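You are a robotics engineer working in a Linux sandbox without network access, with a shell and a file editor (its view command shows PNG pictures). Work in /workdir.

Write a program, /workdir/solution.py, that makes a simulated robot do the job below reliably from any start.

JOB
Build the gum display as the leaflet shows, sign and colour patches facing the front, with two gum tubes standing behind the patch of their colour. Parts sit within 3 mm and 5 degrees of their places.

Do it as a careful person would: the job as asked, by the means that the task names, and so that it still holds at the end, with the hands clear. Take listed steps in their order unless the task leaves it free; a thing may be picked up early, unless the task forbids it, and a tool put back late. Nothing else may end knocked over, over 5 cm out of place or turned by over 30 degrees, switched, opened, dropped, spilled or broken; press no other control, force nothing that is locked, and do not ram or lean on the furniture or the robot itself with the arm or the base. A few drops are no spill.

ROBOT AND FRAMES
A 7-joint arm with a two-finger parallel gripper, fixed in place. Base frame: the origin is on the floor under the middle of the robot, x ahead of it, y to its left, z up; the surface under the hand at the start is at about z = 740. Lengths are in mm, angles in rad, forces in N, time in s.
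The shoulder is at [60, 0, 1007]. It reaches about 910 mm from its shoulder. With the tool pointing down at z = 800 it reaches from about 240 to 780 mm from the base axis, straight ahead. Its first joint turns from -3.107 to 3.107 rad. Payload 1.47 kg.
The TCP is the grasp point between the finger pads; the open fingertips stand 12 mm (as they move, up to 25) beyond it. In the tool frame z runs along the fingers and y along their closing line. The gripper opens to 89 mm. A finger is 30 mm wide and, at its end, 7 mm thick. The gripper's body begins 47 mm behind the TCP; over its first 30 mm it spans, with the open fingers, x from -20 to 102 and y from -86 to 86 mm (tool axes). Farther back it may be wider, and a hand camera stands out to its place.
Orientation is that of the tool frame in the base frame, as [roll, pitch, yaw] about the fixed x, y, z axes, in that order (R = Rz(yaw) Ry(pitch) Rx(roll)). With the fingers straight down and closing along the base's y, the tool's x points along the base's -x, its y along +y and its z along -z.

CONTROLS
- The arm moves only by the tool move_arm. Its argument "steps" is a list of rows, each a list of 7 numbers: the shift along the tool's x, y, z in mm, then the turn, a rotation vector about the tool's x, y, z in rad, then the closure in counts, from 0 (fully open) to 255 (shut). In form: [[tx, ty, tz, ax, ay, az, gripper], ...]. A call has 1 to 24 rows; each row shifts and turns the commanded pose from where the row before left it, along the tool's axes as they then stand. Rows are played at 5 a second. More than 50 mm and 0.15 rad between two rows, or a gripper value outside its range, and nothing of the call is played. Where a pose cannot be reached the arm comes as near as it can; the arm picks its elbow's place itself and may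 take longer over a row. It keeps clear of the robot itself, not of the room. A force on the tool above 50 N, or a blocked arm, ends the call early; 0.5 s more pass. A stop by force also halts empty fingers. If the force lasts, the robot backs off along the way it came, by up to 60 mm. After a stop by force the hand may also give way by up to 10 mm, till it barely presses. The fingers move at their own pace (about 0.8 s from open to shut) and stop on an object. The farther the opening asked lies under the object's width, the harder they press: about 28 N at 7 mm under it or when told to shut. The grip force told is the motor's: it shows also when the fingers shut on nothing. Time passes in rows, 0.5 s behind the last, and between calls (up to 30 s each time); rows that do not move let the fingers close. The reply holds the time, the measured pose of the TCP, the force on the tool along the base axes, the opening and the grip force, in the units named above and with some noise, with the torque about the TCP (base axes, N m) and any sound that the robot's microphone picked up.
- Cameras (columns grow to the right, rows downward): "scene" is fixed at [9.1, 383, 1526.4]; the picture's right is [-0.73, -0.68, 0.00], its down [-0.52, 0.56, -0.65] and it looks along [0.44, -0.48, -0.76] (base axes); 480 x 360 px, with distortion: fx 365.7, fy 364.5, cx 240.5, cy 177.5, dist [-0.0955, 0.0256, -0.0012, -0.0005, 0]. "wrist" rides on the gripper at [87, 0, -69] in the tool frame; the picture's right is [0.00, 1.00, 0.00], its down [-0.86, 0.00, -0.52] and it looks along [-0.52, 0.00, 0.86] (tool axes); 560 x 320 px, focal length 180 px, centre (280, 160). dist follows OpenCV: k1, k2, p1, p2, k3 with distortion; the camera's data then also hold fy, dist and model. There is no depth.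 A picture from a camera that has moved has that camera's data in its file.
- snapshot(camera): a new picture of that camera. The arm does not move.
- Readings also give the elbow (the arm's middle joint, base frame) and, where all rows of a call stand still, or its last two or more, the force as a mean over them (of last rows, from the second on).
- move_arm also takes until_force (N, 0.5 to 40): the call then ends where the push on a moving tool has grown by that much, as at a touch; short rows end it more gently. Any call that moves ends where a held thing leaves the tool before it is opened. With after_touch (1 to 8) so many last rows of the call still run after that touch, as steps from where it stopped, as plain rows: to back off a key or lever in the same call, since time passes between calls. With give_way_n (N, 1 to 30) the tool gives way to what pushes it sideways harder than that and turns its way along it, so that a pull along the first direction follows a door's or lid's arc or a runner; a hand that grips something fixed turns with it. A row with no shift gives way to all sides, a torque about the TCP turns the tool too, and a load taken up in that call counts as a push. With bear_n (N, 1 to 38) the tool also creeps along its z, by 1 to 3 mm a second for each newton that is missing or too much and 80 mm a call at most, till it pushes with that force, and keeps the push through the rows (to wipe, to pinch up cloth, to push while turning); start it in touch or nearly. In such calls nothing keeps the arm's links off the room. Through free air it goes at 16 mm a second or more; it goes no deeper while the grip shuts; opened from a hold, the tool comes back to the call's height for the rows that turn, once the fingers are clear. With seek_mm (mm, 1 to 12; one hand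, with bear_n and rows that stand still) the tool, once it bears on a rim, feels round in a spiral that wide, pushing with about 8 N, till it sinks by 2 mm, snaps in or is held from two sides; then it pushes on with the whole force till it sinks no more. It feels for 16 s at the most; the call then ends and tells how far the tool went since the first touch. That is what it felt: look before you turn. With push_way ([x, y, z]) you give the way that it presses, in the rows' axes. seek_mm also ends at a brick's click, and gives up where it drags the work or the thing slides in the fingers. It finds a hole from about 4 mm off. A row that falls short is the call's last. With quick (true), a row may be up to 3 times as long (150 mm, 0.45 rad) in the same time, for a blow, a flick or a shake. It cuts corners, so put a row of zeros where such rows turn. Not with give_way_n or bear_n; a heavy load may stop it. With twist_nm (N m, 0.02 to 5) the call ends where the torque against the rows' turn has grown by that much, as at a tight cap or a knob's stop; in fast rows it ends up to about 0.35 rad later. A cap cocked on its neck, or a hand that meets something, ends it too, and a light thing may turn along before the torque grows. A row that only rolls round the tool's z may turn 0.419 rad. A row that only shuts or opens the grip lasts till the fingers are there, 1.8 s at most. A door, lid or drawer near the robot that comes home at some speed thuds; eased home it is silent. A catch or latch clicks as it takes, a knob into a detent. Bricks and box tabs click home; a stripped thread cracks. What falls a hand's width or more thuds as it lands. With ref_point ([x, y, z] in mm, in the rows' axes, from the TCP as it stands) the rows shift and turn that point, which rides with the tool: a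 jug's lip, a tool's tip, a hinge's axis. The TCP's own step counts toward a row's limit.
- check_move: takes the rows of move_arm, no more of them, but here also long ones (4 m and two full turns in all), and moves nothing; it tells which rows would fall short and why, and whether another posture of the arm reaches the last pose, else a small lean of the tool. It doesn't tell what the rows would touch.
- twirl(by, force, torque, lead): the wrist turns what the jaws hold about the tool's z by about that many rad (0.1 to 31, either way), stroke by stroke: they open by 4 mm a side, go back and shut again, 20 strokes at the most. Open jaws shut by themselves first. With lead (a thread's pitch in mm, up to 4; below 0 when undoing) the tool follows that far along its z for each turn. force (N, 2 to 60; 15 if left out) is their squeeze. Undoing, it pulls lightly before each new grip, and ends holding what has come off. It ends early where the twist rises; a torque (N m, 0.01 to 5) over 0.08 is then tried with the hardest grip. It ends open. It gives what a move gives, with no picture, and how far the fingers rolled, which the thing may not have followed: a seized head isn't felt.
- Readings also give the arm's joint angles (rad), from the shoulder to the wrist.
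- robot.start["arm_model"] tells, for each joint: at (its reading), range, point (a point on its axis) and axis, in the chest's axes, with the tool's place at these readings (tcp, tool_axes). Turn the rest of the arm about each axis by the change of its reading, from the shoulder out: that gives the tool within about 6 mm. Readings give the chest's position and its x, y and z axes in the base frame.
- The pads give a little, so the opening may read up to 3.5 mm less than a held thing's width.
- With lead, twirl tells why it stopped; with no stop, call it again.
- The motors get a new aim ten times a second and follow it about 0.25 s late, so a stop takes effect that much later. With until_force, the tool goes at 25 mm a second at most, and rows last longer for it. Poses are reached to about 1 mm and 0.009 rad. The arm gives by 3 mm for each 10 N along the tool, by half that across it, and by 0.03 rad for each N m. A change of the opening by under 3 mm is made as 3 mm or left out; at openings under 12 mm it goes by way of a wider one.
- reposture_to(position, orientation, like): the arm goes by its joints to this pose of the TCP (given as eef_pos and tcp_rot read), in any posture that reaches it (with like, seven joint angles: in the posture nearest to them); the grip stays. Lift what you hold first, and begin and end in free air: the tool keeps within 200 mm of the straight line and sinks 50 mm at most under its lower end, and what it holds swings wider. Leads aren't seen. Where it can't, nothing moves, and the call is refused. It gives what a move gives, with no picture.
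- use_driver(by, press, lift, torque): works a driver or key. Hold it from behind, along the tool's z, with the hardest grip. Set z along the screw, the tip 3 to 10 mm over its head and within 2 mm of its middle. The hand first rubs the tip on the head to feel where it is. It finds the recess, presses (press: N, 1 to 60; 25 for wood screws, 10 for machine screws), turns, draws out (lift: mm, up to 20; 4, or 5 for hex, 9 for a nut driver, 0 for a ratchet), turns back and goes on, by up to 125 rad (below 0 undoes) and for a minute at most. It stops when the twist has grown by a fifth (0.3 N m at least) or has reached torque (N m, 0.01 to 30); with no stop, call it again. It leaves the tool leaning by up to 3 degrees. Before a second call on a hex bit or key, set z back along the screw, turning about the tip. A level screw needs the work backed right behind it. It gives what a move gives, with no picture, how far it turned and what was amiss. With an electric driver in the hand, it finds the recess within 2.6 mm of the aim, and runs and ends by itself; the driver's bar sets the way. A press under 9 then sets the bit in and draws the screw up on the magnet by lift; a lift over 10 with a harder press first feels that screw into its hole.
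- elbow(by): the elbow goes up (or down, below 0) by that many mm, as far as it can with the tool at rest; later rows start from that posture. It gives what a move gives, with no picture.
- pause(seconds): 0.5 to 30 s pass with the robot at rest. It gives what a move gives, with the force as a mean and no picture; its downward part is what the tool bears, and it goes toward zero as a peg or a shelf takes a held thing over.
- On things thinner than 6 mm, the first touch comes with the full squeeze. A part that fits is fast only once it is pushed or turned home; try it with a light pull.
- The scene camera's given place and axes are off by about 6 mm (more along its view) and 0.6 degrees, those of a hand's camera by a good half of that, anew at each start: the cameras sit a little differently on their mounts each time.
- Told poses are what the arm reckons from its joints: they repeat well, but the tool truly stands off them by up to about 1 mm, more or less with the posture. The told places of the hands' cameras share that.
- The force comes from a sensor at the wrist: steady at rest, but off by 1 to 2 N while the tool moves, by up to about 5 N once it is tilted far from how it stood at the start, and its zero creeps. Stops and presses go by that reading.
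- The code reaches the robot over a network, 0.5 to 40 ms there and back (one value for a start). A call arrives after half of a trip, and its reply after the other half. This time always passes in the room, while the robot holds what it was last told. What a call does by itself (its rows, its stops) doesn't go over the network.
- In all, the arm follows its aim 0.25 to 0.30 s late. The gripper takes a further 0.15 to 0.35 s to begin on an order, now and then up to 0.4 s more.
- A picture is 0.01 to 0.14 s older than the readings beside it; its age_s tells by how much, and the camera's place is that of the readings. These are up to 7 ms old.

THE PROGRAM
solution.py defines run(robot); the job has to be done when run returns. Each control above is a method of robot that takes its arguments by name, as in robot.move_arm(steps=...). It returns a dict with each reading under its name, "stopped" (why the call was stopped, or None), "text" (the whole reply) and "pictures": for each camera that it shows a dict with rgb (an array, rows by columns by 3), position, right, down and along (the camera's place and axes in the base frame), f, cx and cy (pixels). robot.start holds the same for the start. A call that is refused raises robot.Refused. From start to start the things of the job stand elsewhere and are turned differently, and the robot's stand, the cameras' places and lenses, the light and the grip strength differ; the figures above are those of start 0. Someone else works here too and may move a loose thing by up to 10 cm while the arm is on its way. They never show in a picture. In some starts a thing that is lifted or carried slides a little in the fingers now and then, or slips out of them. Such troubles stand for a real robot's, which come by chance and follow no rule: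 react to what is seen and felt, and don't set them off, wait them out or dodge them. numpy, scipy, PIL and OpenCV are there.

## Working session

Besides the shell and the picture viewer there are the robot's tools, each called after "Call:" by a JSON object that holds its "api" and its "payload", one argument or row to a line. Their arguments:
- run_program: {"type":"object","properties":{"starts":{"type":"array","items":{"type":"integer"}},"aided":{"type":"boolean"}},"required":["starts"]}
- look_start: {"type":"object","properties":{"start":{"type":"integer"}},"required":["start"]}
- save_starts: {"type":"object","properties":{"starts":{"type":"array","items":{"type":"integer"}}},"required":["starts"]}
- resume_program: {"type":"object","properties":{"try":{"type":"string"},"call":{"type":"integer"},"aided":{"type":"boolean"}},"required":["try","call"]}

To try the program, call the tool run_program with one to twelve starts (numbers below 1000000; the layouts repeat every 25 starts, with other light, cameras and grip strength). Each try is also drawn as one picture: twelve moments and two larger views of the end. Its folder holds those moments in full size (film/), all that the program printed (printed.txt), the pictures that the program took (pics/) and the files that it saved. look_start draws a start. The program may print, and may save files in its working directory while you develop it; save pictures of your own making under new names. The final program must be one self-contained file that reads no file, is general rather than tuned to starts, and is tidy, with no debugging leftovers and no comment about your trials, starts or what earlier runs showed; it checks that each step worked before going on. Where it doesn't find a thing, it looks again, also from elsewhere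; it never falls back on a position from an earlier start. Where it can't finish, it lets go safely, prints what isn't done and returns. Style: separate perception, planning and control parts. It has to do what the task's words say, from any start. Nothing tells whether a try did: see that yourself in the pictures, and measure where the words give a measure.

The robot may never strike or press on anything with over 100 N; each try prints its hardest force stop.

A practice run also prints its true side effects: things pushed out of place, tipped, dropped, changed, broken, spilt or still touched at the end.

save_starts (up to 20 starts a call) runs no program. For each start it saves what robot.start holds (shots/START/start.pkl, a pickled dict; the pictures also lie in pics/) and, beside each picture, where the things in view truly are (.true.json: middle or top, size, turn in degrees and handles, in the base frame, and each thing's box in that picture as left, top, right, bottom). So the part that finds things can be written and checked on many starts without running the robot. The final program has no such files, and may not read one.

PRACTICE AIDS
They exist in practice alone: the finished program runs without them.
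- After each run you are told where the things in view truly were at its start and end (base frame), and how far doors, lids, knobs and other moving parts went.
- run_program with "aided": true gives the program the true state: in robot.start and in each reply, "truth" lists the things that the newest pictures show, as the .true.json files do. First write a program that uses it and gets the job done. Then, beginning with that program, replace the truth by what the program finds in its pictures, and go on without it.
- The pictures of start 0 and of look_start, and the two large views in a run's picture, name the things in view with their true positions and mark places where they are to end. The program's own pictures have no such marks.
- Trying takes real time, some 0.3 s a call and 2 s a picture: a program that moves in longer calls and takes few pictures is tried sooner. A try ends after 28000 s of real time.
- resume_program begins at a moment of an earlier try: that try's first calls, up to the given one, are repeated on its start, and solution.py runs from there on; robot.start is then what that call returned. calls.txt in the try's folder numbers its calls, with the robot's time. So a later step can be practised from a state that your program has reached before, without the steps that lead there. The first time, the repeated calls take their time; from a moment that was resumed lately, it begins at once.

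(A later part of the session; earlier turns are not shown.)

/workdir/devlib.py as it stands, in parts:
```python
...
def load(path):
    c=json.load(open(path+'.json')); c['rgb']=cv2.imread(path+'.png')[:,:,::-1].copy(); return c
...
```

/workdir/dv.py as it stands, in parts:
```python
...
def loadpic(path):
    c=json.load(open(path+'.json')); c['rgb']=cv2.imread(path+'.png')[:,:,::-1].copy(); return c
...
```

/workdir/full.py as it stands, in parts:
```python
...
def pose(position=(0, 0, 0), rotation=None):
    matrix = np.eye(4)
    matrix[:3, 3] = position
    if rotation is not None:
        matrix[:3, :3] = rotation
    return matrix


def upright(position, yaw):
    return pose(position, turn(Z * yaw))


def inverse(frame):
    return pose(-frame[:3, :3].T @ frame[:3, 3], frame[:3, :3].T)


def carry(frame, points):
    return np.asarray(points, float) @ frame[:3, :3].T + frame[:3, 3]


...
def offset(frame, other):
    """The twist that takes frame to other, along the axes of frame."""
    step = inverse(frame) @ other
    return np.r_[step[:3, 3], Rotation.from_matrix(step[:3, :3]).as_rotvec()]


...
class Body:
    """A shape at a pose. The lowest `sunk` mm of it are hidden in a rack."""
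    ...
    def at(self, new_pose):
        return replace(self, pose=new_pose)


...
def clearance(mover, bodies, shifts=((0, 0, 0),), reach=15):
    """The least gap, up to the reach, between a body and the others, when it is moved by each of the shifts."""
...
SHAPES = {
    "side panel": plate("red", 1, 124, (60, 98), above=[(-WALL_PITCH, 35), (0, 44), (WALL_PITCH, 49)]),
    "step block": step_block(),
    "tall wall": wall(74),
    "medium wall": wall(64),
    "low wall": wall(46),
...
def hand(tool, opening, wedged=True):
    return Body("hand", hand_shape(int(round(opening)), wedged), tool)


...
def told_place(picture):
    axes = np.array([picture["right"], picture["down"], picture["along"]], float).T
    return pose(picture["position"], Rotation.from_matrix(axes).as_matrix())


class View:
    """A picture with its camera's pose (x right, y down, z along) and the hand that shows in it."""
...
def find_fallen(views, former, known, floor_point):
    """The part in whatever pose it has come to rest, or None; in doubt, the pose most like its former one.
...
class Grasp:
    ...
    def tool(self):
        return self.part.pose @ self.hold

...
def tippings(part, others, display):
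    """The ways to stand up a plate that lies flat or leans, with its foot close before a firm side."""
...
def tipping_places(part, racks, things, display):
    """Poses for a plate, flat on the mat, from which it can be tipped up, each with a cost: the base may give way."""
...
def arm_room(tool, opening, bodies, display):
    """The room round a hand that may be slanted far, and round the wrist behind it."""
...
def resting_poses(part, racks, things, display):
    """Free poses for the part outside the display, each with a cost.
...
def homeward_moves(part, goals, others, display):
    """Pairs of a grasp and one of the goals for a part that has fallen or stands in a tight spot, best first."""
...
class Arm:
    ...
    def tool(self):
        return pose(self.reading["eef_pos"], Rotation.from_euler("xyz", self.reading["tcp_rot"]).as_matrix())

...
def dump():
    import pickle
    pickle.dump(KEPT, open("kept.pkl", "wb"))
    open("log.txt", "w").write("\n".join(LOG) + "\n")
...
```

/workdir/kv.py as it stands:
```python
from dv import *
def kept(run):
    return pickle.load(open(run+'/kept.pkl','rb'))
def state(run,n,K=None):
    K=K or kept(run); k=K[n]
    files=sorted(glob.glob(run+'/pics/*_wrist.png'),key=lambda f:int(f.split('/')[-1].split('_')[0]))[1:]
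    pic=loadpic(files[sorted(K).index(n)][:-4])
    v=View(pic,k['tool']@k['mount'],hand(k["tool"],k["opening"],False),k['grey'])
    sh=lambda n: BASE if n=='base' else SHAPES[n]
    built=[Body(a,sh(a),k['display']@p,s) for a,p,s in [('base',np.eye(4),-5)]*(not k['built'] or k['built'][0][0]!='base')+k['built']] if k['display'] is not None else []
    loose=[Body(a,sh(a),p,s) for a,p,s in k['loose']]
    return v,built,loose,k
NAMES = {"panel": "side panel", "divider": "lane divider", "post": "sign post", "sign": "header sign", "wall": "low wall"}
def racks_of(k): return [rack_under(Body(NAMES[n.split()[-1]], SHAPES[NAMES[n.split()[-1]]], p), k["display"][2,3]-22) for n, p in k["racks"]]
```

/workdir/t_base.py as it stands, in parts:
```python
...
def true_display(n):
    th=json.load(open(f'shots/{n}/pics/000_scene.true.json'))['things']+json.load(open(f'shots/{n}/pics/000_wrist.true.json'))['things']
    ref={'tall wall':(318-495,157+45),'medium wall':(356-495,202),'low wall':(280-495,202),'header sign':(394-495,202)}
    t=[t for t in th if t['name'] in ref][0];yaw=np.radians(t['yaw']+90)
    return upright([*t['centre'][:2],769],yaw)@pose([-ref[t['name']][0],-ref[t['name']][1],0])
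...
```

```bash
cd /workdir && sed -n 330,520p src/a_model.py | grep -v "^$"; cat full.py; grep -n "def find_fallen" -A42 src/c_find.py
```

```text
    return [body.at(change @ body.pose) for body in bodies]
def clearance(mover, bodies, shifts=((0, 0, 0),), reach=15):
    """The least gap, up to the reach, between a body and the others, when it is moved by each of the shifts."""
    back = inverse(mover.pose)
    cloud = np.vstack([carry(back @ body.pose, body.shape.skin) for body in bodies] + [np.full((1, 3), 999.0)])
    cloud = np.vstack([cloud - back[:3, :3] @ shift for shift in shifts])
    low, high = mover.shape.bounds
    cloud = cloud[((cloud > low - reach) & (cloud < high + reach)).all(axis=1)]
    return min(solid.distance(cloud).min(initial=reach) for solid in mover.shape.solids)
# ======================================================================================
# The kit, as the leaflet shows it
#
# The display's frame lies on top of the base, midway between its two slots: x points to
# the back, y to the left, z up. A part's frame lies in the middle of its underside and is
# parallel to the display's frame once the part is in place.
# ======================================================================================
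THICKNESS = 5.0
NOTCH = 5.6
CHAMFER = 1.5
BASE_HEIGHT = 22.0
BASE_FRONT, BASE_BACK, BASE_HALF_WIDTH = -72.0, 93.0, 113.7
SLOT_Y, SLOT_DEPTH = 95.0, 14.0
WALL_PITCH, LANE_PITCH = 48.0, 47.5
STEP_HEIGHT, DIVIDER_LEVEL = 28.0, 30.0
POST_X, POST_Y, POST_HEIGHT, SOCKET_DEPTH = 76.0, 75.0, 135.0, 14.0
FORK_DEPTH, SIGN_NOTCH = 18.0, 12.0
TUBE_RADIUS, TUBE_HEIGHT = 17.5, 76.0
RACK_FLOOR, RACK_DEPTH, POST_RACK_DEPTH = 4.0, 12.0, 18.0
LEVELS = np.array([0, RACK_FLOOR, RACK_FLOOR + RACK_DEPTH, BASE_HEIGHT, BASE_HEIGHT + STEP_HEIGHT])  # over the mat
LANES = LANE_PITCH * np.array([1.5, 0.5, -0.5, -1.5])
PATCH_HEIGHT = 23.0
FLAVOURS = ("teal", "orange", "purple", "white")
def notched_line(half_length, first, last, notches, width):
    """The upper or lower border of a plate; notches are pairs of place and inner level."""
    def level(place):
        return np.interp(place, (-half_length, half_length), (first, last))
    line = [(-half_length, first)]
    for place, inner in notches:
        left, right = place - width / 2, place + width / 2
        bevel = CHAMFER * np.sign(inner - level(place))
        line += [(left - CHAMFER, level(left - CHAMFER)), (left, level(left) + bevel), (left, inner),
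                 (right, inner), (right, level(right) + bevel), (right + CHAMFER, level(right + CHAMFER))]
    return np.array(line + [(half_length, last)], float)
def plate(colour, axis, length, heights, above=(), below=(), thickness=THICKNESS, notch=NOTCH):
    """An upright plate whose faces look along the axis, with notches from above and below."""
    top = notched_line(length / 2, *heights, above, notch)
    bottom = notched_line(length / 2, 0, 0, below, notch)
    shape = Shape(colour, np.pi if heights[0] == heights[1] else 2 * np.pi)
    shape.add_prism_edges(np.vstack([bottom, top[::-1]]), axis, -thickness / 2, thickness / 2)
    cuts = np.unique(np.r_[top[:, 0], bottom[:, 0]])
    for left, right in zip(cuts, cuts[1:]):
        strip = [(place, np.interp(place + inward, *line.T)) for line in (top, bottom)
                 for place, inward in ((left, 1e-4), (right, -1e-4))]
        shape.solids.append(Solid(prism(strip, axis, -thickness / 2, thickness / 2)))
    return shape
def wall(height):
    return plate("yellow", 0, 216, (height, height),
                 above=[(lane * LANE_PITCH, (height + 30) / 2) for lane in (-1, 0, 1)],
                 below=[(side * SLOT_Y, height / 2) for side in (-1, 1)])
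def base_plate():
    shape = Shape("white")
    outline = rectangle(BASE_FRONT, BASE_BACK, -BASE_HALF_WIDTH, BASE_HALF_WIDTH)
    shape.solids.append(Solid(prism(outline, 2, -BASE_HEIGHT, 0)))
    shape.add_opening(outline, 0)
    for side in (-1, 1):
        slot, socket = side * SLOT_Y, side * POST_Y
        shape.add_opening(rectangle(-62.3, 62.3, slot - NOTCH / 2, slot + NOTCH / 2), 0)
        shape.add_opening(rectangle(POST_X - 6.3, POST_X + 6.3, socket - 8.3, socket + 8.3), 0)
    return shape
def step_block():
    shape = Shape("black", np.pi)
    outline = rectangle(-19, 19, -88, 88)
    shape.solids.append(Solid(prism(outline, 2, 0, STEP_HEIGHT)))
    shape.add_prism_edges(outline, 2, 0, STEP_HEIGHT)
    for side in (-1, 1):
        shape.add_opening(circle(4.3, 12, (0, side * LANE_PITCH)), STEP_HEIGHT, curved=True)
    return shape
def gum_tube(colour):
    shape = Shape(colour, 0)
    shape.solids.append(Solid(prism(circle(TUBE_RADIUS - 0.2, 12), 2, 0, TUBE_HEIGHT)))
    shape.add_prism_edges(circle(TUBE_RADIUS, 40), 2, 0, TUBE_HEIGHT, curved=True)
    return shape
BASE = base_plate()
BASE_TURNED = BASE.turned(np.pi * Z)  # the other pose in which the base has the same outline
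SHAPES = {
    "side panel": plate("red", 1, 124, (60, 98), above=[(-WALL_PITCH, 35), (0, 44), (WALL_PITCH, 49)]),
    "step block": step_block(),
    "tall wall": wall(74),
    "medium wall": wall(64),
    "low wall": wall(46),
    "lane divider": plate("blue", 1, 120, (24, 48), below=[(-WALL_PITCH, 8), (0, 17), (WALL_PITCH, 22)]),
    "sign post": plate("red", 1, 12, (POST_HEIGHT, POST_HEIGHT), above=[(0, POST_HEIGHT - FORK_DEPTH)],
                       thickness=16, notch=3.6),
    "header sign": plate("white", 0, 210, (72, 72), below=[(-POST_Y, SIGN_NOTCH), (POST_Y, SIGN_NOTCH)],
                         thickness=3, notch=16.6),
    **{f"{colour} gum tube": gum_tube(colour) for colour in FLAVOURS},
}
def before_leaflet(points, display):
    """Which of the points lie in front of the leaflet, which leans back behind the display."""
    local = carry(inverse(display), points)
    return local[..., 0] < 145 + 0.5 * (local[..., 2] + BASE_HEIGHT)
def footing(name):
    """How high a waiting part stands over the mat, and how much of it its rack hides."""
    if name.endswith(("tube", "block")):
        return 0.0, 1.0
    return RACK_FLOOR, 1 + (POST_RACK_DEPTH if name == "sign post" else RACK_DEPTH)
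def rack_under(part, mat):
    """The piece of rack round the foot of a waiting part."""
    (left, near, _), (right, far, _) = part.shape.bounds
    shape = Shape()
    outline = rectangle(left - 17, right + 17, near - 17, far + 17)
    shape.solids.append(Solid(prism(outline, 2, -RACK_FLOOR, footing(part.name)[1] - 1)))
    return Body(f"rack of a {part.kind}", shape, upright((*part.position[:2], mat + RACK_FLOOR), heading(part.pose)))
# ======================================================================================
# The hand, in the tool's frame
# ======================================================================================
FULL_OPENING = 88.8
LINK = 55.0
PAD = np.array([(x, 0, -z) for x in range(-15, 16) for z in range(36)])  # from the middle of the fingertips
def link_angle(opening):
    return np.arcsin((opening / 2 - 8.95) / LINK)
def fingertip(opening):
    """How far the fingertips stand beyond the TCP: they swing on parallel links."""
    return LINK * np.cos(link_angle(opening)) - 30.0
@lru_cache(maxsize=None)
def hand_shape(opening, wedged):
    """The hand as it shows or, for keeping clear of things, with each stepped finger filled out to a wedge."""
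    shape = Shape()
    tip, inner, swing = fingertip(opening), opening / 2, link_angle(opening)
    pivot = np.array([35.0, -91.0])
    joint = pivot + LINK * np.array([np.sin(swing), np.cos(swing)])
    elbow = pivot + 49.8 * np.array([np.sin(swing + 0.383), np.cos(swing + 0.383)])
    pieces = [(rectangle(inner, inner + 7, tip - 8, tip), 15),
              (rectangle(inner, inner + 11.5, tip - 40, tip - 8), 16),
              ([(inner, tip - 40), (inner + 19, tip - 40), (inner + 33, tip - 56),
                (inner + 33, tip - 68), (inner, tip - 68)], 17),
              ([(inner, tip - 68), (inner + 22, tip - 68), (30, -76), (10, -76)], 18),
              (np.vstack([circle(7.5, 6, corner) for corner in (pivot, elbow, joint)]), 8)]
    pieces = [prism(outline, 0, -half_width, half_width) for outline, half_width in pieces]
    if wedged:
        pieces[:3] = [np.vstack(pieces[:3])]
    shape.solids += [Solid(corners * (1, side, 1)) for corners in pieces for side in (-1, 1)]
    housing = np.vstack([extruded(rectangle(-26, 26, -51, 51), 2, -66), extruded(circle(44, 8), 2, -150)])
    wrist = prism(circle(48, 8), 2, -260, -150)
    electronics = prism(rectangle(-58, -30, -19, 19), 2, -130, -77)
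    camera = prism([(30, -130), (110, -90), (103, -60), (75, -66), (30, -110)], 1, -20, 20)
    shape.solids += [Solid(corners) for corners in (housing, wrist, electronics, camera)]
    return shape
def hand(tool, opening, wedged=True):
    return Body("hand", hand_shape(int(round(opening)), wedged), tool)
"""Builds the gum display of the leaflet and stocks it with gum tubes.

The file has five parts: geometry and the shapes of the kit, perception, planning, control,
and the job itself. Lengths are in mm, angles in rad; a pose is a 4 x 4 matrix.
"""
from contextlib import suppress
from dataclasses import dataclass, field, replace
from functools import cached_property, lru_cache
from itertools import combinations, islice, product

import cv2
import numpy as np
from scipy.ndimage import gaussian_filter, gaussian_filter1d, map_coordinates
from scipy.optimize import least_squares, linear_sum_assignment
from scipy.spatial import ConvexHull, cKDTree
from scipy.spatial.transform import Rotation

cv2.setNumThreads(1)


class Trouble(Exception):
    """The job cannot go on."""


class Missing(Trouble):
    """A part is nowhere to be found."""


class Setback(Trouble):
    """A step did not work out, but can be begun again."""


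class Bump(Setback):
    """The arm has met something where free air was expected."""


class OutOfReach(Setback):
    """The arm has fallen short of a pose."""


# ======================================================================================
# Geometry
# ======================================================================================

X, Y, Z = np.eye(3)
HALF_TURN = np.diag([-1.0, -1.0, 1.0, 1.0])


def turn(vector):
    return Rotation.from_rotvec(np.asarray(vector, float)).as_matrix()


def pose(position=(0, 0, 0), rotation=None):
    matrix = np.eye(4)
    matrix[:3, 3] = position
    if rotation is not None:
        matrix[:3, :3] = rotation
    return matrix


def upright(position, yaw):
    return pose(position, turn(Z * yaw))


def inverse(frame):
    return pose(-frame[:3, :3].T @ frame[:3, 3], frame[:3, :3].T)


def carry(frame, points):
    return np.asarray(points, float) @ frame[:3, :3].T + frame[:3, 3]


def shifted(frame, shift):
    return pose(frame[:3, 3] + shift, frame[:3, :3])


def swung(frame, pivot, vector):
    """The frame after a turn about a point, both given in the outer frame."""
    return pose(pivot, turn(vector)) @ pose(-pivot) @ frame


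def nudged(frame, twist):
    """The frame after a shift and a turn along its own axes."""
    return frame @ pose(twist[:3], turn(twist[3:]))


def offset(frame, other):
    """The twist that takes frame to other, along the axes of frame."""
    step = inverse(frame) @ other
    return np.r_[step[:3, 3], Rotation.from_matrix(step[:3, :3]).as_rotvec()]


def separation(frame, other):
    """How far apart two poses are, with 0.01 rad counted as 1 mm."""
    return np.linalg.norm(offset(frame, other) * np.repeat([1, 100], 3))


def bearing(vector):
    return np.arctan2(vector[1], vector[0])


def heading(frame):
    return bearing(frame[:3, 0])


def levelling(frame):
    """The least turn, as a vector, that makes one of the frame's axes vertical."""
    axis = frame[:3, np.abs(frame[2, :3]).argmax()]
    axis = axis * np.sign(axis[2])
    return unit(np.cross(axis, Z)) * np.arccos(min(axis[2], 1))


def wrapped(angle):
    return (angle + np.pi) % (2 * np.pi) - np.pi


def unit(vectors):
    return vectors / np.maximum(np.linalg.norm(vectors, axis=-1, keepdims=True), 1e-9)


def circle(radius, count, centre=(0, 0)):
    angles = 2 * np.pi * np.arange(count) / count
    return np.c_[np.cos(angles), np.sin(angles)] * radius + centre


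def rectangle(x0, x1, y0, y1):
    return np.array([(x0, y0), (x1, y0), (x1, y1), (x0, y1)], float)


def extruded(outline, axis, level):
    """A flat outline as points in space, at the given level along the axis."""
    return np.insert(np.asarray(outline, float), axis, level, axis=1)


def prism(outline, axis, low, high):
    return np.vstack([extruded(outline, axis, low), extruded(outline, axis, high)])


class Solid:
    """A convex body, held as its corners and its bounding planes."""

    def __init__(self, corners):
        self.corners = np.asarray(corners, float)
        planes = np.unique(np.round(ConvexHull(self.corners).equations, 5), axis=0)
        self.normals, self.levels = planes[:, :3], -planes[:, 3]

    def distance(self, points):
        """A lower bound of each point's distance from the solid; negative inside it."""
        return (points @ self.normals.T - self.levels).max(axis=1)

    def span(self, points, direction):
        """How far along the direction the line through each point enters and leaves the solid."""
        rate = self.normals @ direction
        rate = np.where(np.abs(rate) < 1e-6, 1e-6, rate)
        crossing = (self.levels - points @ self.normals.T) / rate
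        return crossing[:, rate < 0].max(axis=1), crossing[:, rate > 0].min(axis=1)

    def blocks(self, eye, points, grow):
        """Which sight lines from the eye to the points cross the solid, grown by a margin."""
        gap = self.levels + grow - self.normals @ eye
        rate = (points - eye) @ self.normals.T
        crossing = gap / np.where(np.abs(rate) < 1e-9, 1e-9, rate)
        enter = np.where(rate < 0, crossing, 0).max(axis=1)
        leave = np.where(rate >= 0, crossing, 1).min(axis=1)
        return np.maximum(enter, 0) < np.minimum(leave, 1)


class Shape:
    """A rigid thing: convex solids that fill it, and the edges that a camera may see."""

    SPACING = 1.25

    def __init__(self, colour=None, period=2 * np.pi):
        self.colour = colour
        self.period = period  # the turn about z after which its outline is the same; 0 if round
        self.solids = []
        self.edges = []

    def add_edge(self, start, end, face, other_face, kind="sharp"):
        """kind: 'sharp' has corners at its ends, 'arc' has none, 'round' shows only in profile."""
        self.edges.append((start, end, face, other_face, kind))

    def add_prism_edges(self, outline, axis, low, high, curved=False):
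        """The edges of an anticlockwise outline that is drawn out along an axis."""
        along = np.eye(3)[axis]
        sides = np.roll(outline, -1, axis=0) - outline
        normals = extruded(unit(np.c_[sides[:, 1], -sides[:, 0]]), axis, 0)
        lower, upper = extruded(outline, axis, low), extruded(outline, axis, high)
        for i, normal in enumerate(normals):
            j = (i + 1) % len(outline)
            blunt = normal @ normals[j] > 0.35 and max(abs(normal[2]), abs(normals[j][2])) > 0.9
< truncated lines 342-2746 >
...) < 100:
            self.line_up(shifted(seat, Z * (step.entry + 4)))
        elif not self.start_in_slot(seat, step.entry):
            return step.entry
        arm.shift(-(self.gap(goal) + self.slide + 6) * Z, force=4 if step.play else 8)
        note("   gap", self.gap(goal), arm.reading["force"], offset(seat, arm.tool) * [1, 1, 1, 1e3, 1e3, 1e3])  #DEV
        if step.body.kind == "sign" and step.entry > FORK_DEPTH and self.gap(goal) > SIGN_NOTCH - 3:
            self.try_beside(1.6 * goal[:3, 1])
        elif step.body.kind == "post" and not step.play and self.gap(goal) > step.shortfall:
            self.try_beside(2.4 * unit(seat[:3, 0] * (1, 1, 0)))
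        if self.gap(goal) > step.shortfall:
            self.follow_slide(self.bench.snap())
        before = np.inf
        while step.shortfall < self.gap(goal) < before - 1.5 and not step.play:
            before = self.gap(goal)
            arm.seek()
            note("   SEEK gap", self.gap(goal), arm.reading["force"], offset(seat, arm.tool) * [1, 1, 1, 1e3, 1e3, 1e3])  #DEV
            if np.linalg.norm((arm.tool - seat)[:2, 3]) > 4.5:
                break
        return self.gap(goal)

    def bring_down(self, goal):
        """Brings the held part to rest at a goal outside the display; False if something is in the way."""
        part = self.bench.held.at(goal)
        if abs(part.corners[:, 2].min() - self.bench.mat - RACK_FLOOR) < 2:
            step = Step(part.name, (0, 0, 0), footing(part.name)[1], slot=True)
        else:
            step = Step(part.name, (0, 0, 0), 3, play=3, shortfall=20)
        for _ in range(3 if step.slot else 1):
            view = self.hover(goal, step.entry + 10)
            self.bench.held = self.bench.sight_held(view, self.bench.held, 0.01 if self.slide else 0.2)
            if self.lower(goal, step) < step.shortfall:
                return True
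        return False

    def set_down(self, goal=None):
        """Puts the held part down at the goal or, failing that, where it was taken from, and lets go."""
        if goal is None or not self.bring_down(goal):
            self.blocked += [goal] * (goal is not None)
            self.bring_down(self.grasp.part.pose)
        self.let_go(self.grasp.opening)

    def insert(self, step):
        """Puts the held part in its place and lets go; False if it may not have gone all the way down."""
        arm, bench = self.arm, self.bench
        for _ in range(3):
            view = self.hover(bench.display @ step.goal, step.entry + 8)
            if not bench.track(view, step.mouth):
                if not bench.find_display_again():
                    raise Setback("the display was not found again")
                continue
            bench.held = bench.sight_held(view, bench.held, 0.01 if self.slide else 0.2)
            gap = self.lower(bench.display @ step.goal, step)
            if gap < step.shortfall:
                self.let_go(self.grasp.release)
                return bool(step.play) or abs(gap) < 2.5 and not self.slide
            arm.shift(Z * max(view.hand.pose[2, 3] - arm.aim[2, 3], 3), 3, force=15)
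        raise Setback("it does not go in")

    # Checking

    def check(self, step, home):
        """Makes sure that a part that was let go sits in its place, by sight and, in doubt, by touch."""
        for _ in range(4):
            seen, miss = self.bench.sight_placed(step)
            if not (seen and home) and not self.press_home():
                raise Setback("it does not sit in its place")
            if not seen or np.linalg.norm(miss) < 1.3 or not self.set_right(step, miss):
                return
            home = True

    def grasp_in_place(self, style):
        """A grasp in that style on the part that was let go, as it stands in its place; None if there is none."""
        part = self.bench.stray
        grasps = grasps_in_place(part, replace(GRIPS[part.kind], **style), self.bench.obstacles(part))
        return next((grasp for grasp in grasps if self.arm.reaches(grasp.above, grasp.tool)), None)

    def press_home(self):
        """Presses on the top of the part that was let go; False if the top isn't where it belongs."""
        arm, bench, grasp = self.arm, self.bench, self.grasp_in_place(TOUCHING)
        if not grasp:
            return False
        arm.closure = SHUT
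        bench.travel(grasp.above)
        touched = not arm.feel(shifted(grasp.tool, -8 * Z), force=6)
        excess = clearance(hand(arm.tool, 0), [bench.stray], reach=60)
        note("   PRESS", touched, excess)  #DEV
        arm.move(grasp.above)
        if touched and excess > 2.5:
            bench.stray = bench.stray.at(shifted(bench.stray.pose, excess * Z))
        return touched and abs(excess) < 2.5

    def set_right(self, step, miss):
        """Moves a part that stands beside its place by that miss; False if the hand has no room for it."""
        arm, bench, grasp = self.arm, self.bench, self.grasp_in_place(SHALLOW if step.play else {})
        note("   SET RIGHT", miss, bool(grasp))  #DEV
        if not grasp:
            return False
        start = shifted(grasp.tool, bench.display[:3, :2] @ miss)
        arm.closure = closure_for(grasp.opening)
        bench.travel(shifted(start, Z * (grasp.depth + 12)))
        if arm.feel(start) and arm.grip(grasp.width):
            end = shifted(nudged(grasp.tool, offset(start, arm.tool) * (1, 0, 1, 0, 1, 0)), 3 * Z)
            arm.feel(shifted(start, 3 * Z), end, stride=1.5, force=15)
            arm.rest()
            arm.line_up(end, [(0, 0, fingertip(grasp.width))])
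            note("   shifted", offset(end, arm.tool) * [1, 1, 1, 1e3, 1e3, 1e3])  #DEV
            arm.shift(-4.5 * Z, 1, force=3)
        self.let_go(grasp.release)
        return True

    def stand_down(self):
        """Puts back what the fingers still hold, or else sets it down under the hand, and takes the hand clear."""
        with suppress(Trouble):
            if self.bench.held and self.arm.grip_width:
                self.set_down()
        with suppress(Trouble):
            if self.arm.grip_width:
                self.arm.shift(-300 * Z, 5)
                self.let_go(self.grasp.opening)
        with suppress(Trouble):
            self.arm.shift(100 * Z, 20, force=10)


def run(robot):
    robot = counted(robot)  #DEV
    job = Job(robot)
    try:
        job.run()
    except Exception as trouble:
        print(f"Stopped: {trouble}.")
        import traceback; note(traceback.format_exc())  #DEV
    finally:
        dump()  #DEV
        job.stand_down()
        dump()  #DEV
        left = kit_without(job.bench.built)
        print(f"Not in place: {', '.join(left)}." if left else "The display is built and stocked.")


np.set_printoptions(precision=2, suppress=True, linewidth=200)
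CALLS = [0]
KEPT = {}
SHARES = np.zeros(3)
LOG = []
TRUTH = [None]
def note(*items):
    LOG.append(" ".join(str(round(float(i), 2) if isinstance(i, (float, np.floating)) else i) for i in items))
class counted:
    def __init__(self, robot):
        self.robot = robot
        if RESUME: self.start = {**robot.start, "pictures": robot.snapshot(camera="wrist")["pictures"]}
    def __getattr__(self, name):
        thing = getattr(self.robot, name)
        if callable(thing) and name[0].islower():
            def call(**kw):
                CALLS[0] += 1
                reply = thing(**kw)
                if name == "snapshot": TRUTH[0] = reply.get("truth")
                return reply
            return call
        return thing
def log_reading(arm):
    r = arm.reading
    if any(w in r["text"].lower() for w in ("heard", "thud", "sound", "click")): note("SOUND", CALLS[0], r["text"][-300:].replace("\n", " | "))
    if not r["stopped"] and "short" in r["text"]: note("   TEXT", CALLS[0], r["text"][:500].replace("\n", " | "))
    if r["stopped"]:
        why = r["stopped"].replace("the force on the tool changed by as much as was asked", "touch").split("; the commanded")[0]
        note("   stopped:", CALLS[0], why[:160], arm.tool[:3, 3], r["force"], arm.opening)
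def keep(bench):
    note("   snap", CALLS[0])
    KEPT[CALLS[0]] = dict(tool=bench.arm.tool, mount=bench.mount, opening=bench.arm.opening, grey=bench.grey, display=bench.display, truth=TRUTH[0],
                          built=[(b.name, b.pose, b.sunk) for b in bench.built], loose=[(b.name, b.pose, b.sunk) for b in bench.loose],
                          racks=[(b.name, b.pose) for b in bench.racks], stray=bench.stray and (bench.stray.name, bench.stray.pose), held=bench.held and (bench.held.name, bench.held.pose))
def dump():
    import pickle
    pickle.dump(KEPT, open("kept.pkl", "wb"))
    open("log.txt", "w").write("\n".join(LOG) + "\n")
class Done(Exception): pass
def dev_tests(job):
    arm, bench = job.arm, job.bench
    steps = building_steps() + stocking_steps(FLAVOURS)
    for name, point, roll, yaw in TESTS:
        step = next(s for s in steps if s.name == name)
        first = [True]
        def insert(step):
            if first[0]:
                first[0] = False
                frame = bench.display @ upright(np.array(point) - BASE_HEIGHT * Z, yaw) @ pose((0, 0, 0), turn(np.array(roll)))
                bench.travel(job.seat(frame))
                arm.open_to(FULL_OPENING); arm.rest(4)
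                arm.grip_width = 0.0; raise Setback("TEST DROP")
            job.set_down(job.grasp.part.pose)
            bench.find_stray()
            raise Done()
        job.insert = insert
        try:
            job.take_step(step)
        except Done:
            print("RECOVERED", name, CALLS[0])
        except Trouble as trouble:
            print("FAILED", name, trouble, CALLS[0]); job.stand_down(); bench.stray = None
        dump()
class Done(Exception): pass
RESUME = None
def dev_resume(job):
    import pickle
    here = job.arm.tool[:3, 3]
    run, call, count = RESUME if not isinstance(RESUME, list) else min(RESUME, key=lambda r: np.linalg.norm(pickle.load(open("/workdir/runs/%s/kept.pkl" % r[0], "rb"))[r[1] + 1]["tool"][:3, 3] - here))
    K = pickle.load(open("/workdir/runs/%s/kept.pkl" % run, "rb")); k = K[min([n for n in K if n > call] or [max(K)])]
    bench = job.bench; CALLS[0] = call
    bench.mount, bench.grey, bench.display = k["mount"], k["grey"], k["display"]
    bench.built = [Body(n, SHAPES[n], p, s) for n, p, s in k["built"]]
    bench.loose = [Body(n, SHAPES[n], p, s) for n, p, s in k["loose"]]
    names = {"panel": "side panel", "divider": "lane divider", "post": "sign post", "sign": "header sign", "wall": "low wall"}
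    bench.racks = [rack_under(Body(names[n.split()[-1]], SHAPES[names[n.split()[-1]]], p), bench.mat) for n, p in k["racks"]]
    job.colours = list(FLAVOURS)
    if k["stray"]:
        bench.stray = Body(k["stray"][0], SHAPES[k["stray"][0]], k["stray"][1]); job.start_afresh()
    for step in (building_steps() + stocking_steps(FLAVOURS))[len(bench.built):][:count]:
        job.take_step(step)

FORCED = None
def dev_forced(job):
    arm, bench = job.arm, job.bench
    rng = np.random.default_rng(int(arm.robot.start["pictures"]["wrist"]["rgb"].astype(int).sum()))
    chosen = list(FORCED) if isinstance(FORCED, list) else list(rng.choice(12, FORCED[0], replace=False)) + list(12 + rng.choice(8, FORCED[1], replace=False))
    take_step = job.take_step
    def limited(step):
        if isinstance(FORCED, list) and len(bench.built) > max(FORCED): raise Trouble("TEST OVER")
        take_step(step)
    job.take_step = limited
    original = job.hover
    def hover(goal, height):
        if len(bench.built) in chosen:
            chosen.remove(len(bench.built))
            path = arm.path(tuple(bench.way_to(arm.aim, shifted(job.seat(goal), (height + 22) * Z), bench.held)), 42.0)
            k = int(rng.integers(0, len(path) - 2)); first = max(0, k - 15)
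            if first: arm.play(path[:first])
            rows, poses = arm.rows(path[first:k + 3])
            for row in rows[k - first:]: row[6] = closure_for(arm.grip_width + 8)
            arm.reading = arm.robot.move_arm(steps=rows); arm.aim = arm.tool; arm.grip_width = 0.0
            arm.rest(3)
            raise Setback("TEST DROP")
        return original(goal, height)
    job.hover = hover
TESTS = []
219:def find_fallen(views, former, known, floor_point):
220-    """The part in whatever pose it has come to rest, or None; in doubt, the pose most like its former one.
221-
222-    The first of the known bodies is the base."""
223-    shape, random, trials = former.shape, np.random.default_rng(0), []
224-    guesses = guesses_for(views, former, known, floor_point)
225-    for slacks in ((5, 12), (12,), (7,)):
226-        for guess, slack in product(guesses, slacks):
227-            trial, result = settle(views, Body(former.name, shape, guess), known, slack)
228-            merit = result.support ** 3 * result.count * (1 + 0.04 * trial.pose[:3, 2] @ former.pose[:3, 2])
229-            if result.count > 40 and plausible(trial, known, floor_point[2]):
230-                trials.append((merit, trial, result))
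231-        trials.sort(key=lambda trial: -trial[0])
232-        if not trials or trials[0][2].support > 0.8:
233-            break
234-        guesses = [swung(shifted(trial.pose, random.normal(0, 4, 3)), trial.centre, random.normal(0, 0.15, 3))
235-                   for _, trial, _ in trials[:4] * 3]
236-    part, free_fit = next(((trial, result) for _, trial, result in trials if result.support > 0.62), (None, None))
237-    note("    best", *[(round(t[2].support, 2), t[2].count) for t in trials[:1]])  #DEV
238-    if part and not shape.period and part.pose[2, 2] < 0.8:
239-        part.pose = lying_tube(views, part, known)
240-    if part and (tilt := np.linalg.norm(levelling(part.pose))) < 0.3:
241-        flat, result = levelled(views, part, known, floor_point[2] + LEVELS)
242-        note("    tilt", np.degrees(tilt), free_fit.count, result.count, free_fit.support, result.support)  #DEV
243-        rests = np.abs(floor_point[2] + LEVELS - flat.corners[:, 2].min()).min() < 0.5
244-        enough = 0.62 if rests and clearance(part, known) > 4 else free_fit.support  # to be tilted it has to lean
245-        if tilt < 0.03 or result.count > 0.93 * free_fit.count or result.support > enough:
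246-            return flat
247-    return part
248-
249-
250-def levelled(views, part, known, levels):
251-    """The part as resting on a face, on one of the levels if it is near one, and the fit of that."""
252-    frame = pose(part.centre)
253-    part = moved([part], frame, pose(part.centre, turn(levelling(part.pose))))[0]
254-    rise = min(levels - part.corners[:, 2].min(), key=abs)
255-    note("    rise", rise)  #DEV
256-    part = part.at(shifted(part.pose, Z * rise * (abs(rise) < 2.5)))
257-    result = fit(views, [part], known, frame, (2, 2, 0.1, 1e-5, 1e-5, 0.02))
258-    return moved([part], frame, result.pose)[0], result
259-
260-
261-def lying_tube(views, tube, known):
```

```bash
cd /workdir && export OMP_NUM_THREADS=1 OPENBLAS_NUM_THREADS=1 && cat > t_31.py <<'E'
from kv import *
K=kept('runs/067_start1031'); n=next(n for n in sorted(K) if len(K[n]['built'])==1); k=K[n]; D=k['display']
R='runs/066_start1031/pics/'
p0=loadpic(R+'000_wrist'); k0=K[min(K)]
told=k0['mount']
def view(name):
    p=loadpic(R+name+'_wrist'); tool=told_place(p)@inverse(told)
    return View(p,tool@k['mount'],hand(tool,88.8,False),k['grey'])
v,built,loose,_=state('runs/067_start1031',n,K); racks=racks_of(k)
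loose=[b for b in loose if b.kind not in('tube','panel')]
mat=D[2,3]-22
for nm,x,y in (('teal',350,216),('teal',499,51),('orange',393,259),('orange',395,159)):
    loose.append(Body(nm+' gum tube',SHAPES[nm+' gum tube'],upright((x,y,mat),0),1))
names=sorted(f.split('/')[-1][:3] for f in glob.glob(R+'*_wrist.png'))
V=[view(a) for a in ('369','372','375','378')]
P=find_fallen(V,Body('side panel',SHAPES['side panel'],pose((470,334,mat))),built+loose+racks,np.array([470,334,mat])); loose.append(P)
print(offset(D,P.pose)*[1,1,1,57,57,57])
V=[view(a) for a in ('421','424','428','431','434','437')]
for nm,pt in (('white',(-120,-50)),('white',(-245,-75)),('purple',(-190,-160)),('purple',(-200,-270))):
    pt=carry(D,(*pt,-22)); b=find_fallen(V,Body(nm+' gum tube',SHAPES[nm+' gum tube'],pose(pt)),built+loose+racks,pt)
    if b: loose.append(replace(b,sunk=1 if b.stands else -1))
for b in loose: print(b.name,carry(inverse(D),b.centre).round(),b.stands)
pickle.dump((built,loose,racks,D,k),open('tmp/s31.pkl','wb'))
E
time python3 t_31.py 2>&1 | tail -25
```

```text
[-74.31  -2.44   2.55 -70.13  67.01 -67.01]
sign post [ 47. 271.  50.] True
sign post [ 47. 191.  50.] True
tall wall [-175.  203.   19.] True
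header sign [-99. 203.  18.] True
medium wall [-137.  203.   14.] True
lane divider [ -14. -266.    6.] True
lane divider [ -14. -152.    6.] True
lane divider [ -14. -228.    6.] True
low wall [-213.  203.    5.] True
step block [-31. 230.  -8.] True
teal gum tube [-195.    2.   16.] True
teal gum tube [-207. -220.   16.] True
orange gum tube [-134.    1.   16.] True
orange gum tube [-204.  -70.   16.] True
side panel [-25.  -0.   3.] False
white gum tube [-137.  -83.   16.] True
white gum tube [-230.  -97.   -5.] False
purple gum tube [-204. -298.   16.] True
purple gum tube [-184. -193.   -5.] False
real	0m52.070s
user	0m51.267s
sys	0m0.758s
```

```bash
cd /workdir && export OMP_NUM_THREADS=1 OPENBLAS_NUM_THREADS=1 && cat > t_31b.py <<'E'
from kv import *
built,loose,racks,D,k=pickle.load(open('tmp/s31.pkl','rb'))
part=[b for b in loose if b.kind=='panel'][0]
things=built+[b for b in loose if b is not part]; fixed=[b for b in things if b.kind!='tube']; tubes=[b for b in things if b.kind=='tube']
for r in racks: c=carry(inverse(D),r.corners); print(r.name,c.min(0).round(),c.max(0).round())
t=time.time()
print('with tubes',[(round(c),carry(inverse(D),part.at(g).centre).round()) for c,g in tipping_places(part,racks,things,D)],time.time()-t)
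G=list(tipping_places(part,racks,fixed,D)); print(time.time()-t)
for c,g in G:
    L=part.at(g)
    mv=next(homeward_moves(part,[(c,g)],fixed+racks,D),None)
    print(round(c),carry(inverse(D),L.centre).round(),(L.pose[:3,2]@D[:3,:3]).round(),bool(mv),[i for i,b in enumerate(tubes) if clearance(L,[b])<3],[i for i,b in enumerate(tubes) if not any(tippings(L,fixed+racks+[b],D))], mv and [i for i,b in enumerate(tubes) if arm_room(g@mv[0].hold,mv[0].opening,[b],D)<=4], mv and [i for i,b in enumerate(tubes) if arm_room(mv[0].tool,mv[0].opening,[b],D)<=.3],time.time()-t)
for i,b in enumerate(tubes):
    th=[x for x in things if x is not b]+[part]
    print(i,b.name,carry(inverse(D),b.centre).round(),sorted({tuple(carry(inverse(D),g[:3,3]).round()) for c,g in resting_poses(b,racks,th,D) if c<50}))
E
time python3 t_31b.py 2>&1 | sed 's/np.float64//g' | cut -c1-330
```

```text
rack of a post [ 24. 245. -22.] [ 70. 296.   0.]
rack of a post [ 24. 165. -22.] [ 71. 216.   0.]
rack of a panel [ -92. -325.  -22.] [  66. -285.   -6.]
rack of a panel [ -93. -209.  -22.] [  65. -170.   -6.]
rack of a wall [-195.   78.  -22.] [-155.  328.   -6.]
rack of a sign [-118.   81.  -22.] [-80. 326.  -6.]
rack of a wall [-157.   78.  -22.] [-117.  328.   -6.]
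rack of a divider [ -91. -286.  -22.] [  63. -246.   -6.]
rack of a divider [ -92. -172.  -22.] [  63. -132.   -6.]
rack of a divider [ -91. -248.  -22.] [  64. -208.   -6.]
rack of a wall [-233.   78.  -22.] [-193.  329.   -6.]
with tubes [] 0.1804041862487793
0.6529407501220703
50 [-166. -189.  -20.] [-1.  0.  0.] True [1, 5, 7] [1, 7] [1, 7] [] 1.1433320045471191
50 [-182. -177.  -20.] [-1.  0.  0.] True [1, 5, 7] [1, 7] [1, 4, 7] [] 1.6376750469207764
50 [-182. -201.  -20.] [-1.  0.  0.] True [1, 5, 7] [1, 7] [1] [] 2.050990343093872
50 [-176.    5.  -20.] [-0. -1.  0.] False [0, 2] [0, 3, 4] None None 2.611013174057007
50 [-164.  -11.  -20.] [-0. -1.  0.] True [0, 2, 3] [0, 2, 3, 4] [4] [] 3.102358341217041
50 [-138.    5.  -20.] [-0. -1.  0.] True [0, 2] [2, 3, 4] [2] [] 3.6585195064544678
50 [-150.  -11.  -20.] [-0. -1.  0.] True [0, 2, 3] [2, 3, 4] [4] [] 4.166249990463257
50 [-180. -253.  -20.] [-1.  0.  0.] True [1, 6, 7] [1] [6] [] 4.651993036270142
50 [-164. -151.  -20.] [-1.  0.  0.] True [3, 4, 5, 7] [1, 5, 7] [4, 7] [] 5.20936131477356
50 [-180. -138.  -20.] [-1.  0.  0.] True [3, 4, 5, 7] [4, 5] [3, 4, 7] [] 5.780507802963257
50 [-181. -162.  -20.] [-1.  0.  0.] True [1, 4, 5, 7] [7] [1, 3, 4, 7] [] 6.366272449493408
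50 [-164. -226.  -20.] [-1.  0.  0.] True [1, 7] [1] [1] [] 6.805407762527466
50 [-180. -214.  -20.] [-1.  0.  0.] True [1, 7] [1] [1] [] 7.27269434928894
50 [-180. -238.  -20.] [-1.  0.  0.] True [1, 6, 7] [1] [1] [] 7.732666015625
50 [-145.    0.  -20.] [-1.  0.  0.] False [0, 2] [0, 2, 3] None None 8.390089988708496
50 [-161.   12.  -20.] [-1.  0.  0.] True [0, 2] [0, 2] [0, 2, 4] [] 8.946706533432007
50 [-161.  -12.  -20.] [-1.  0.  0.] True [0, 2, 4] [0, 2, 3] [0, 3] [] 9.4636070728302
0 teal gum tube [-195.    2.   16.] [((-195.0), (35.0), (-22.0)), ((-165.0), (-140.0), (-22.0)), ((-165.0), (35.0), (-22.0)), ((-135.0), (-140.0), (-22.0)), ((-14.0), (-190.0), (-6.0)), ((-13.0), (-305.0), (-6.0))]
1 teal gum tube [-207. -220.   16.] [((-165.0), (-140.0), (-22.0)), ((-165.0), (35.0), (-22.0)), ((-135.0), (-140.0), (-22.0)), ((-14.0), (-190.0), (-6.0)), ((-13.0), (-305.0), (-6.0))]
2 orange gum tube [-134.    1.   16.] [((-165.0), (-140.0), (-22.0)), ((-165.0), (35.0), (-22.0)), ((-135.0), (-140.0), (-22.0)), ((-135.0), (35.0), (-22.0)), ((-14.0), (-190.0), (-6.0)), ((-13.0), (-305.0), (-6.0))]
3 orange gum tube [-204.  -70.   16.] [((-165.0), (-140.0), (-22.0)), ((-165.0), (35.0), (-22.0)), ((-135.0), (-140.0), (-22.0)), ((-14.0), (-190.0), (-6.0)), ((-13.0), (-305.0), (-6.0))]
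4 white gum tube [-137.  -83.   16.] [((-165.0), (-140.0), (-22.0)), ((-165.0), (-70.0), (-22.0)), ((-165.0), (35.0), (-22.0)), ((-135.0), (-140.0), (-22.0)), ((-14.0), (-190.0), (-6.0)), ((-13.0), (-305.0), (-6.0))]
5 white gum tube [-230.  -97.   -5.] [((-195.0), (-140.0), (-22.0)), ((-165.0), (-140.0), (-22.0)), ((-165.0), (35.0), (-22.0)), ((-135.0), (-140.0), (-22.0)), ((-14.0), (-190.0), (-6.0)), ((-13.0), (-305.0), (-6.0))]
6 purple gum tube [-204. -298.   16.] [((-165.0), (-140.0), (-22.0)), ((-165.0), (35.0), (-22.0)), ((-135.0), (-140.0), (-22.0)), ((-14.0), (-190.0), (-6.0)), ((-13.0), (-305.0), (-6.0))]
7 purple gum tube [-184. -193.   -5.] [((-165.0), (-210.0), (-22.0)), ((-165.0), (-140.0), (-22.0)), ((-165.0), (35.0), (-22.0)), ((-135.0), (-210.0), (-22.0)), ((-135.0), (-140.0), (-22.0)), ((-14.0), (-190.0), (-6.0)), ((-13.0), (-305.0), (-6.0))]
real	0m12.686s
user	0m11.521s
sys	0m1.152s
```

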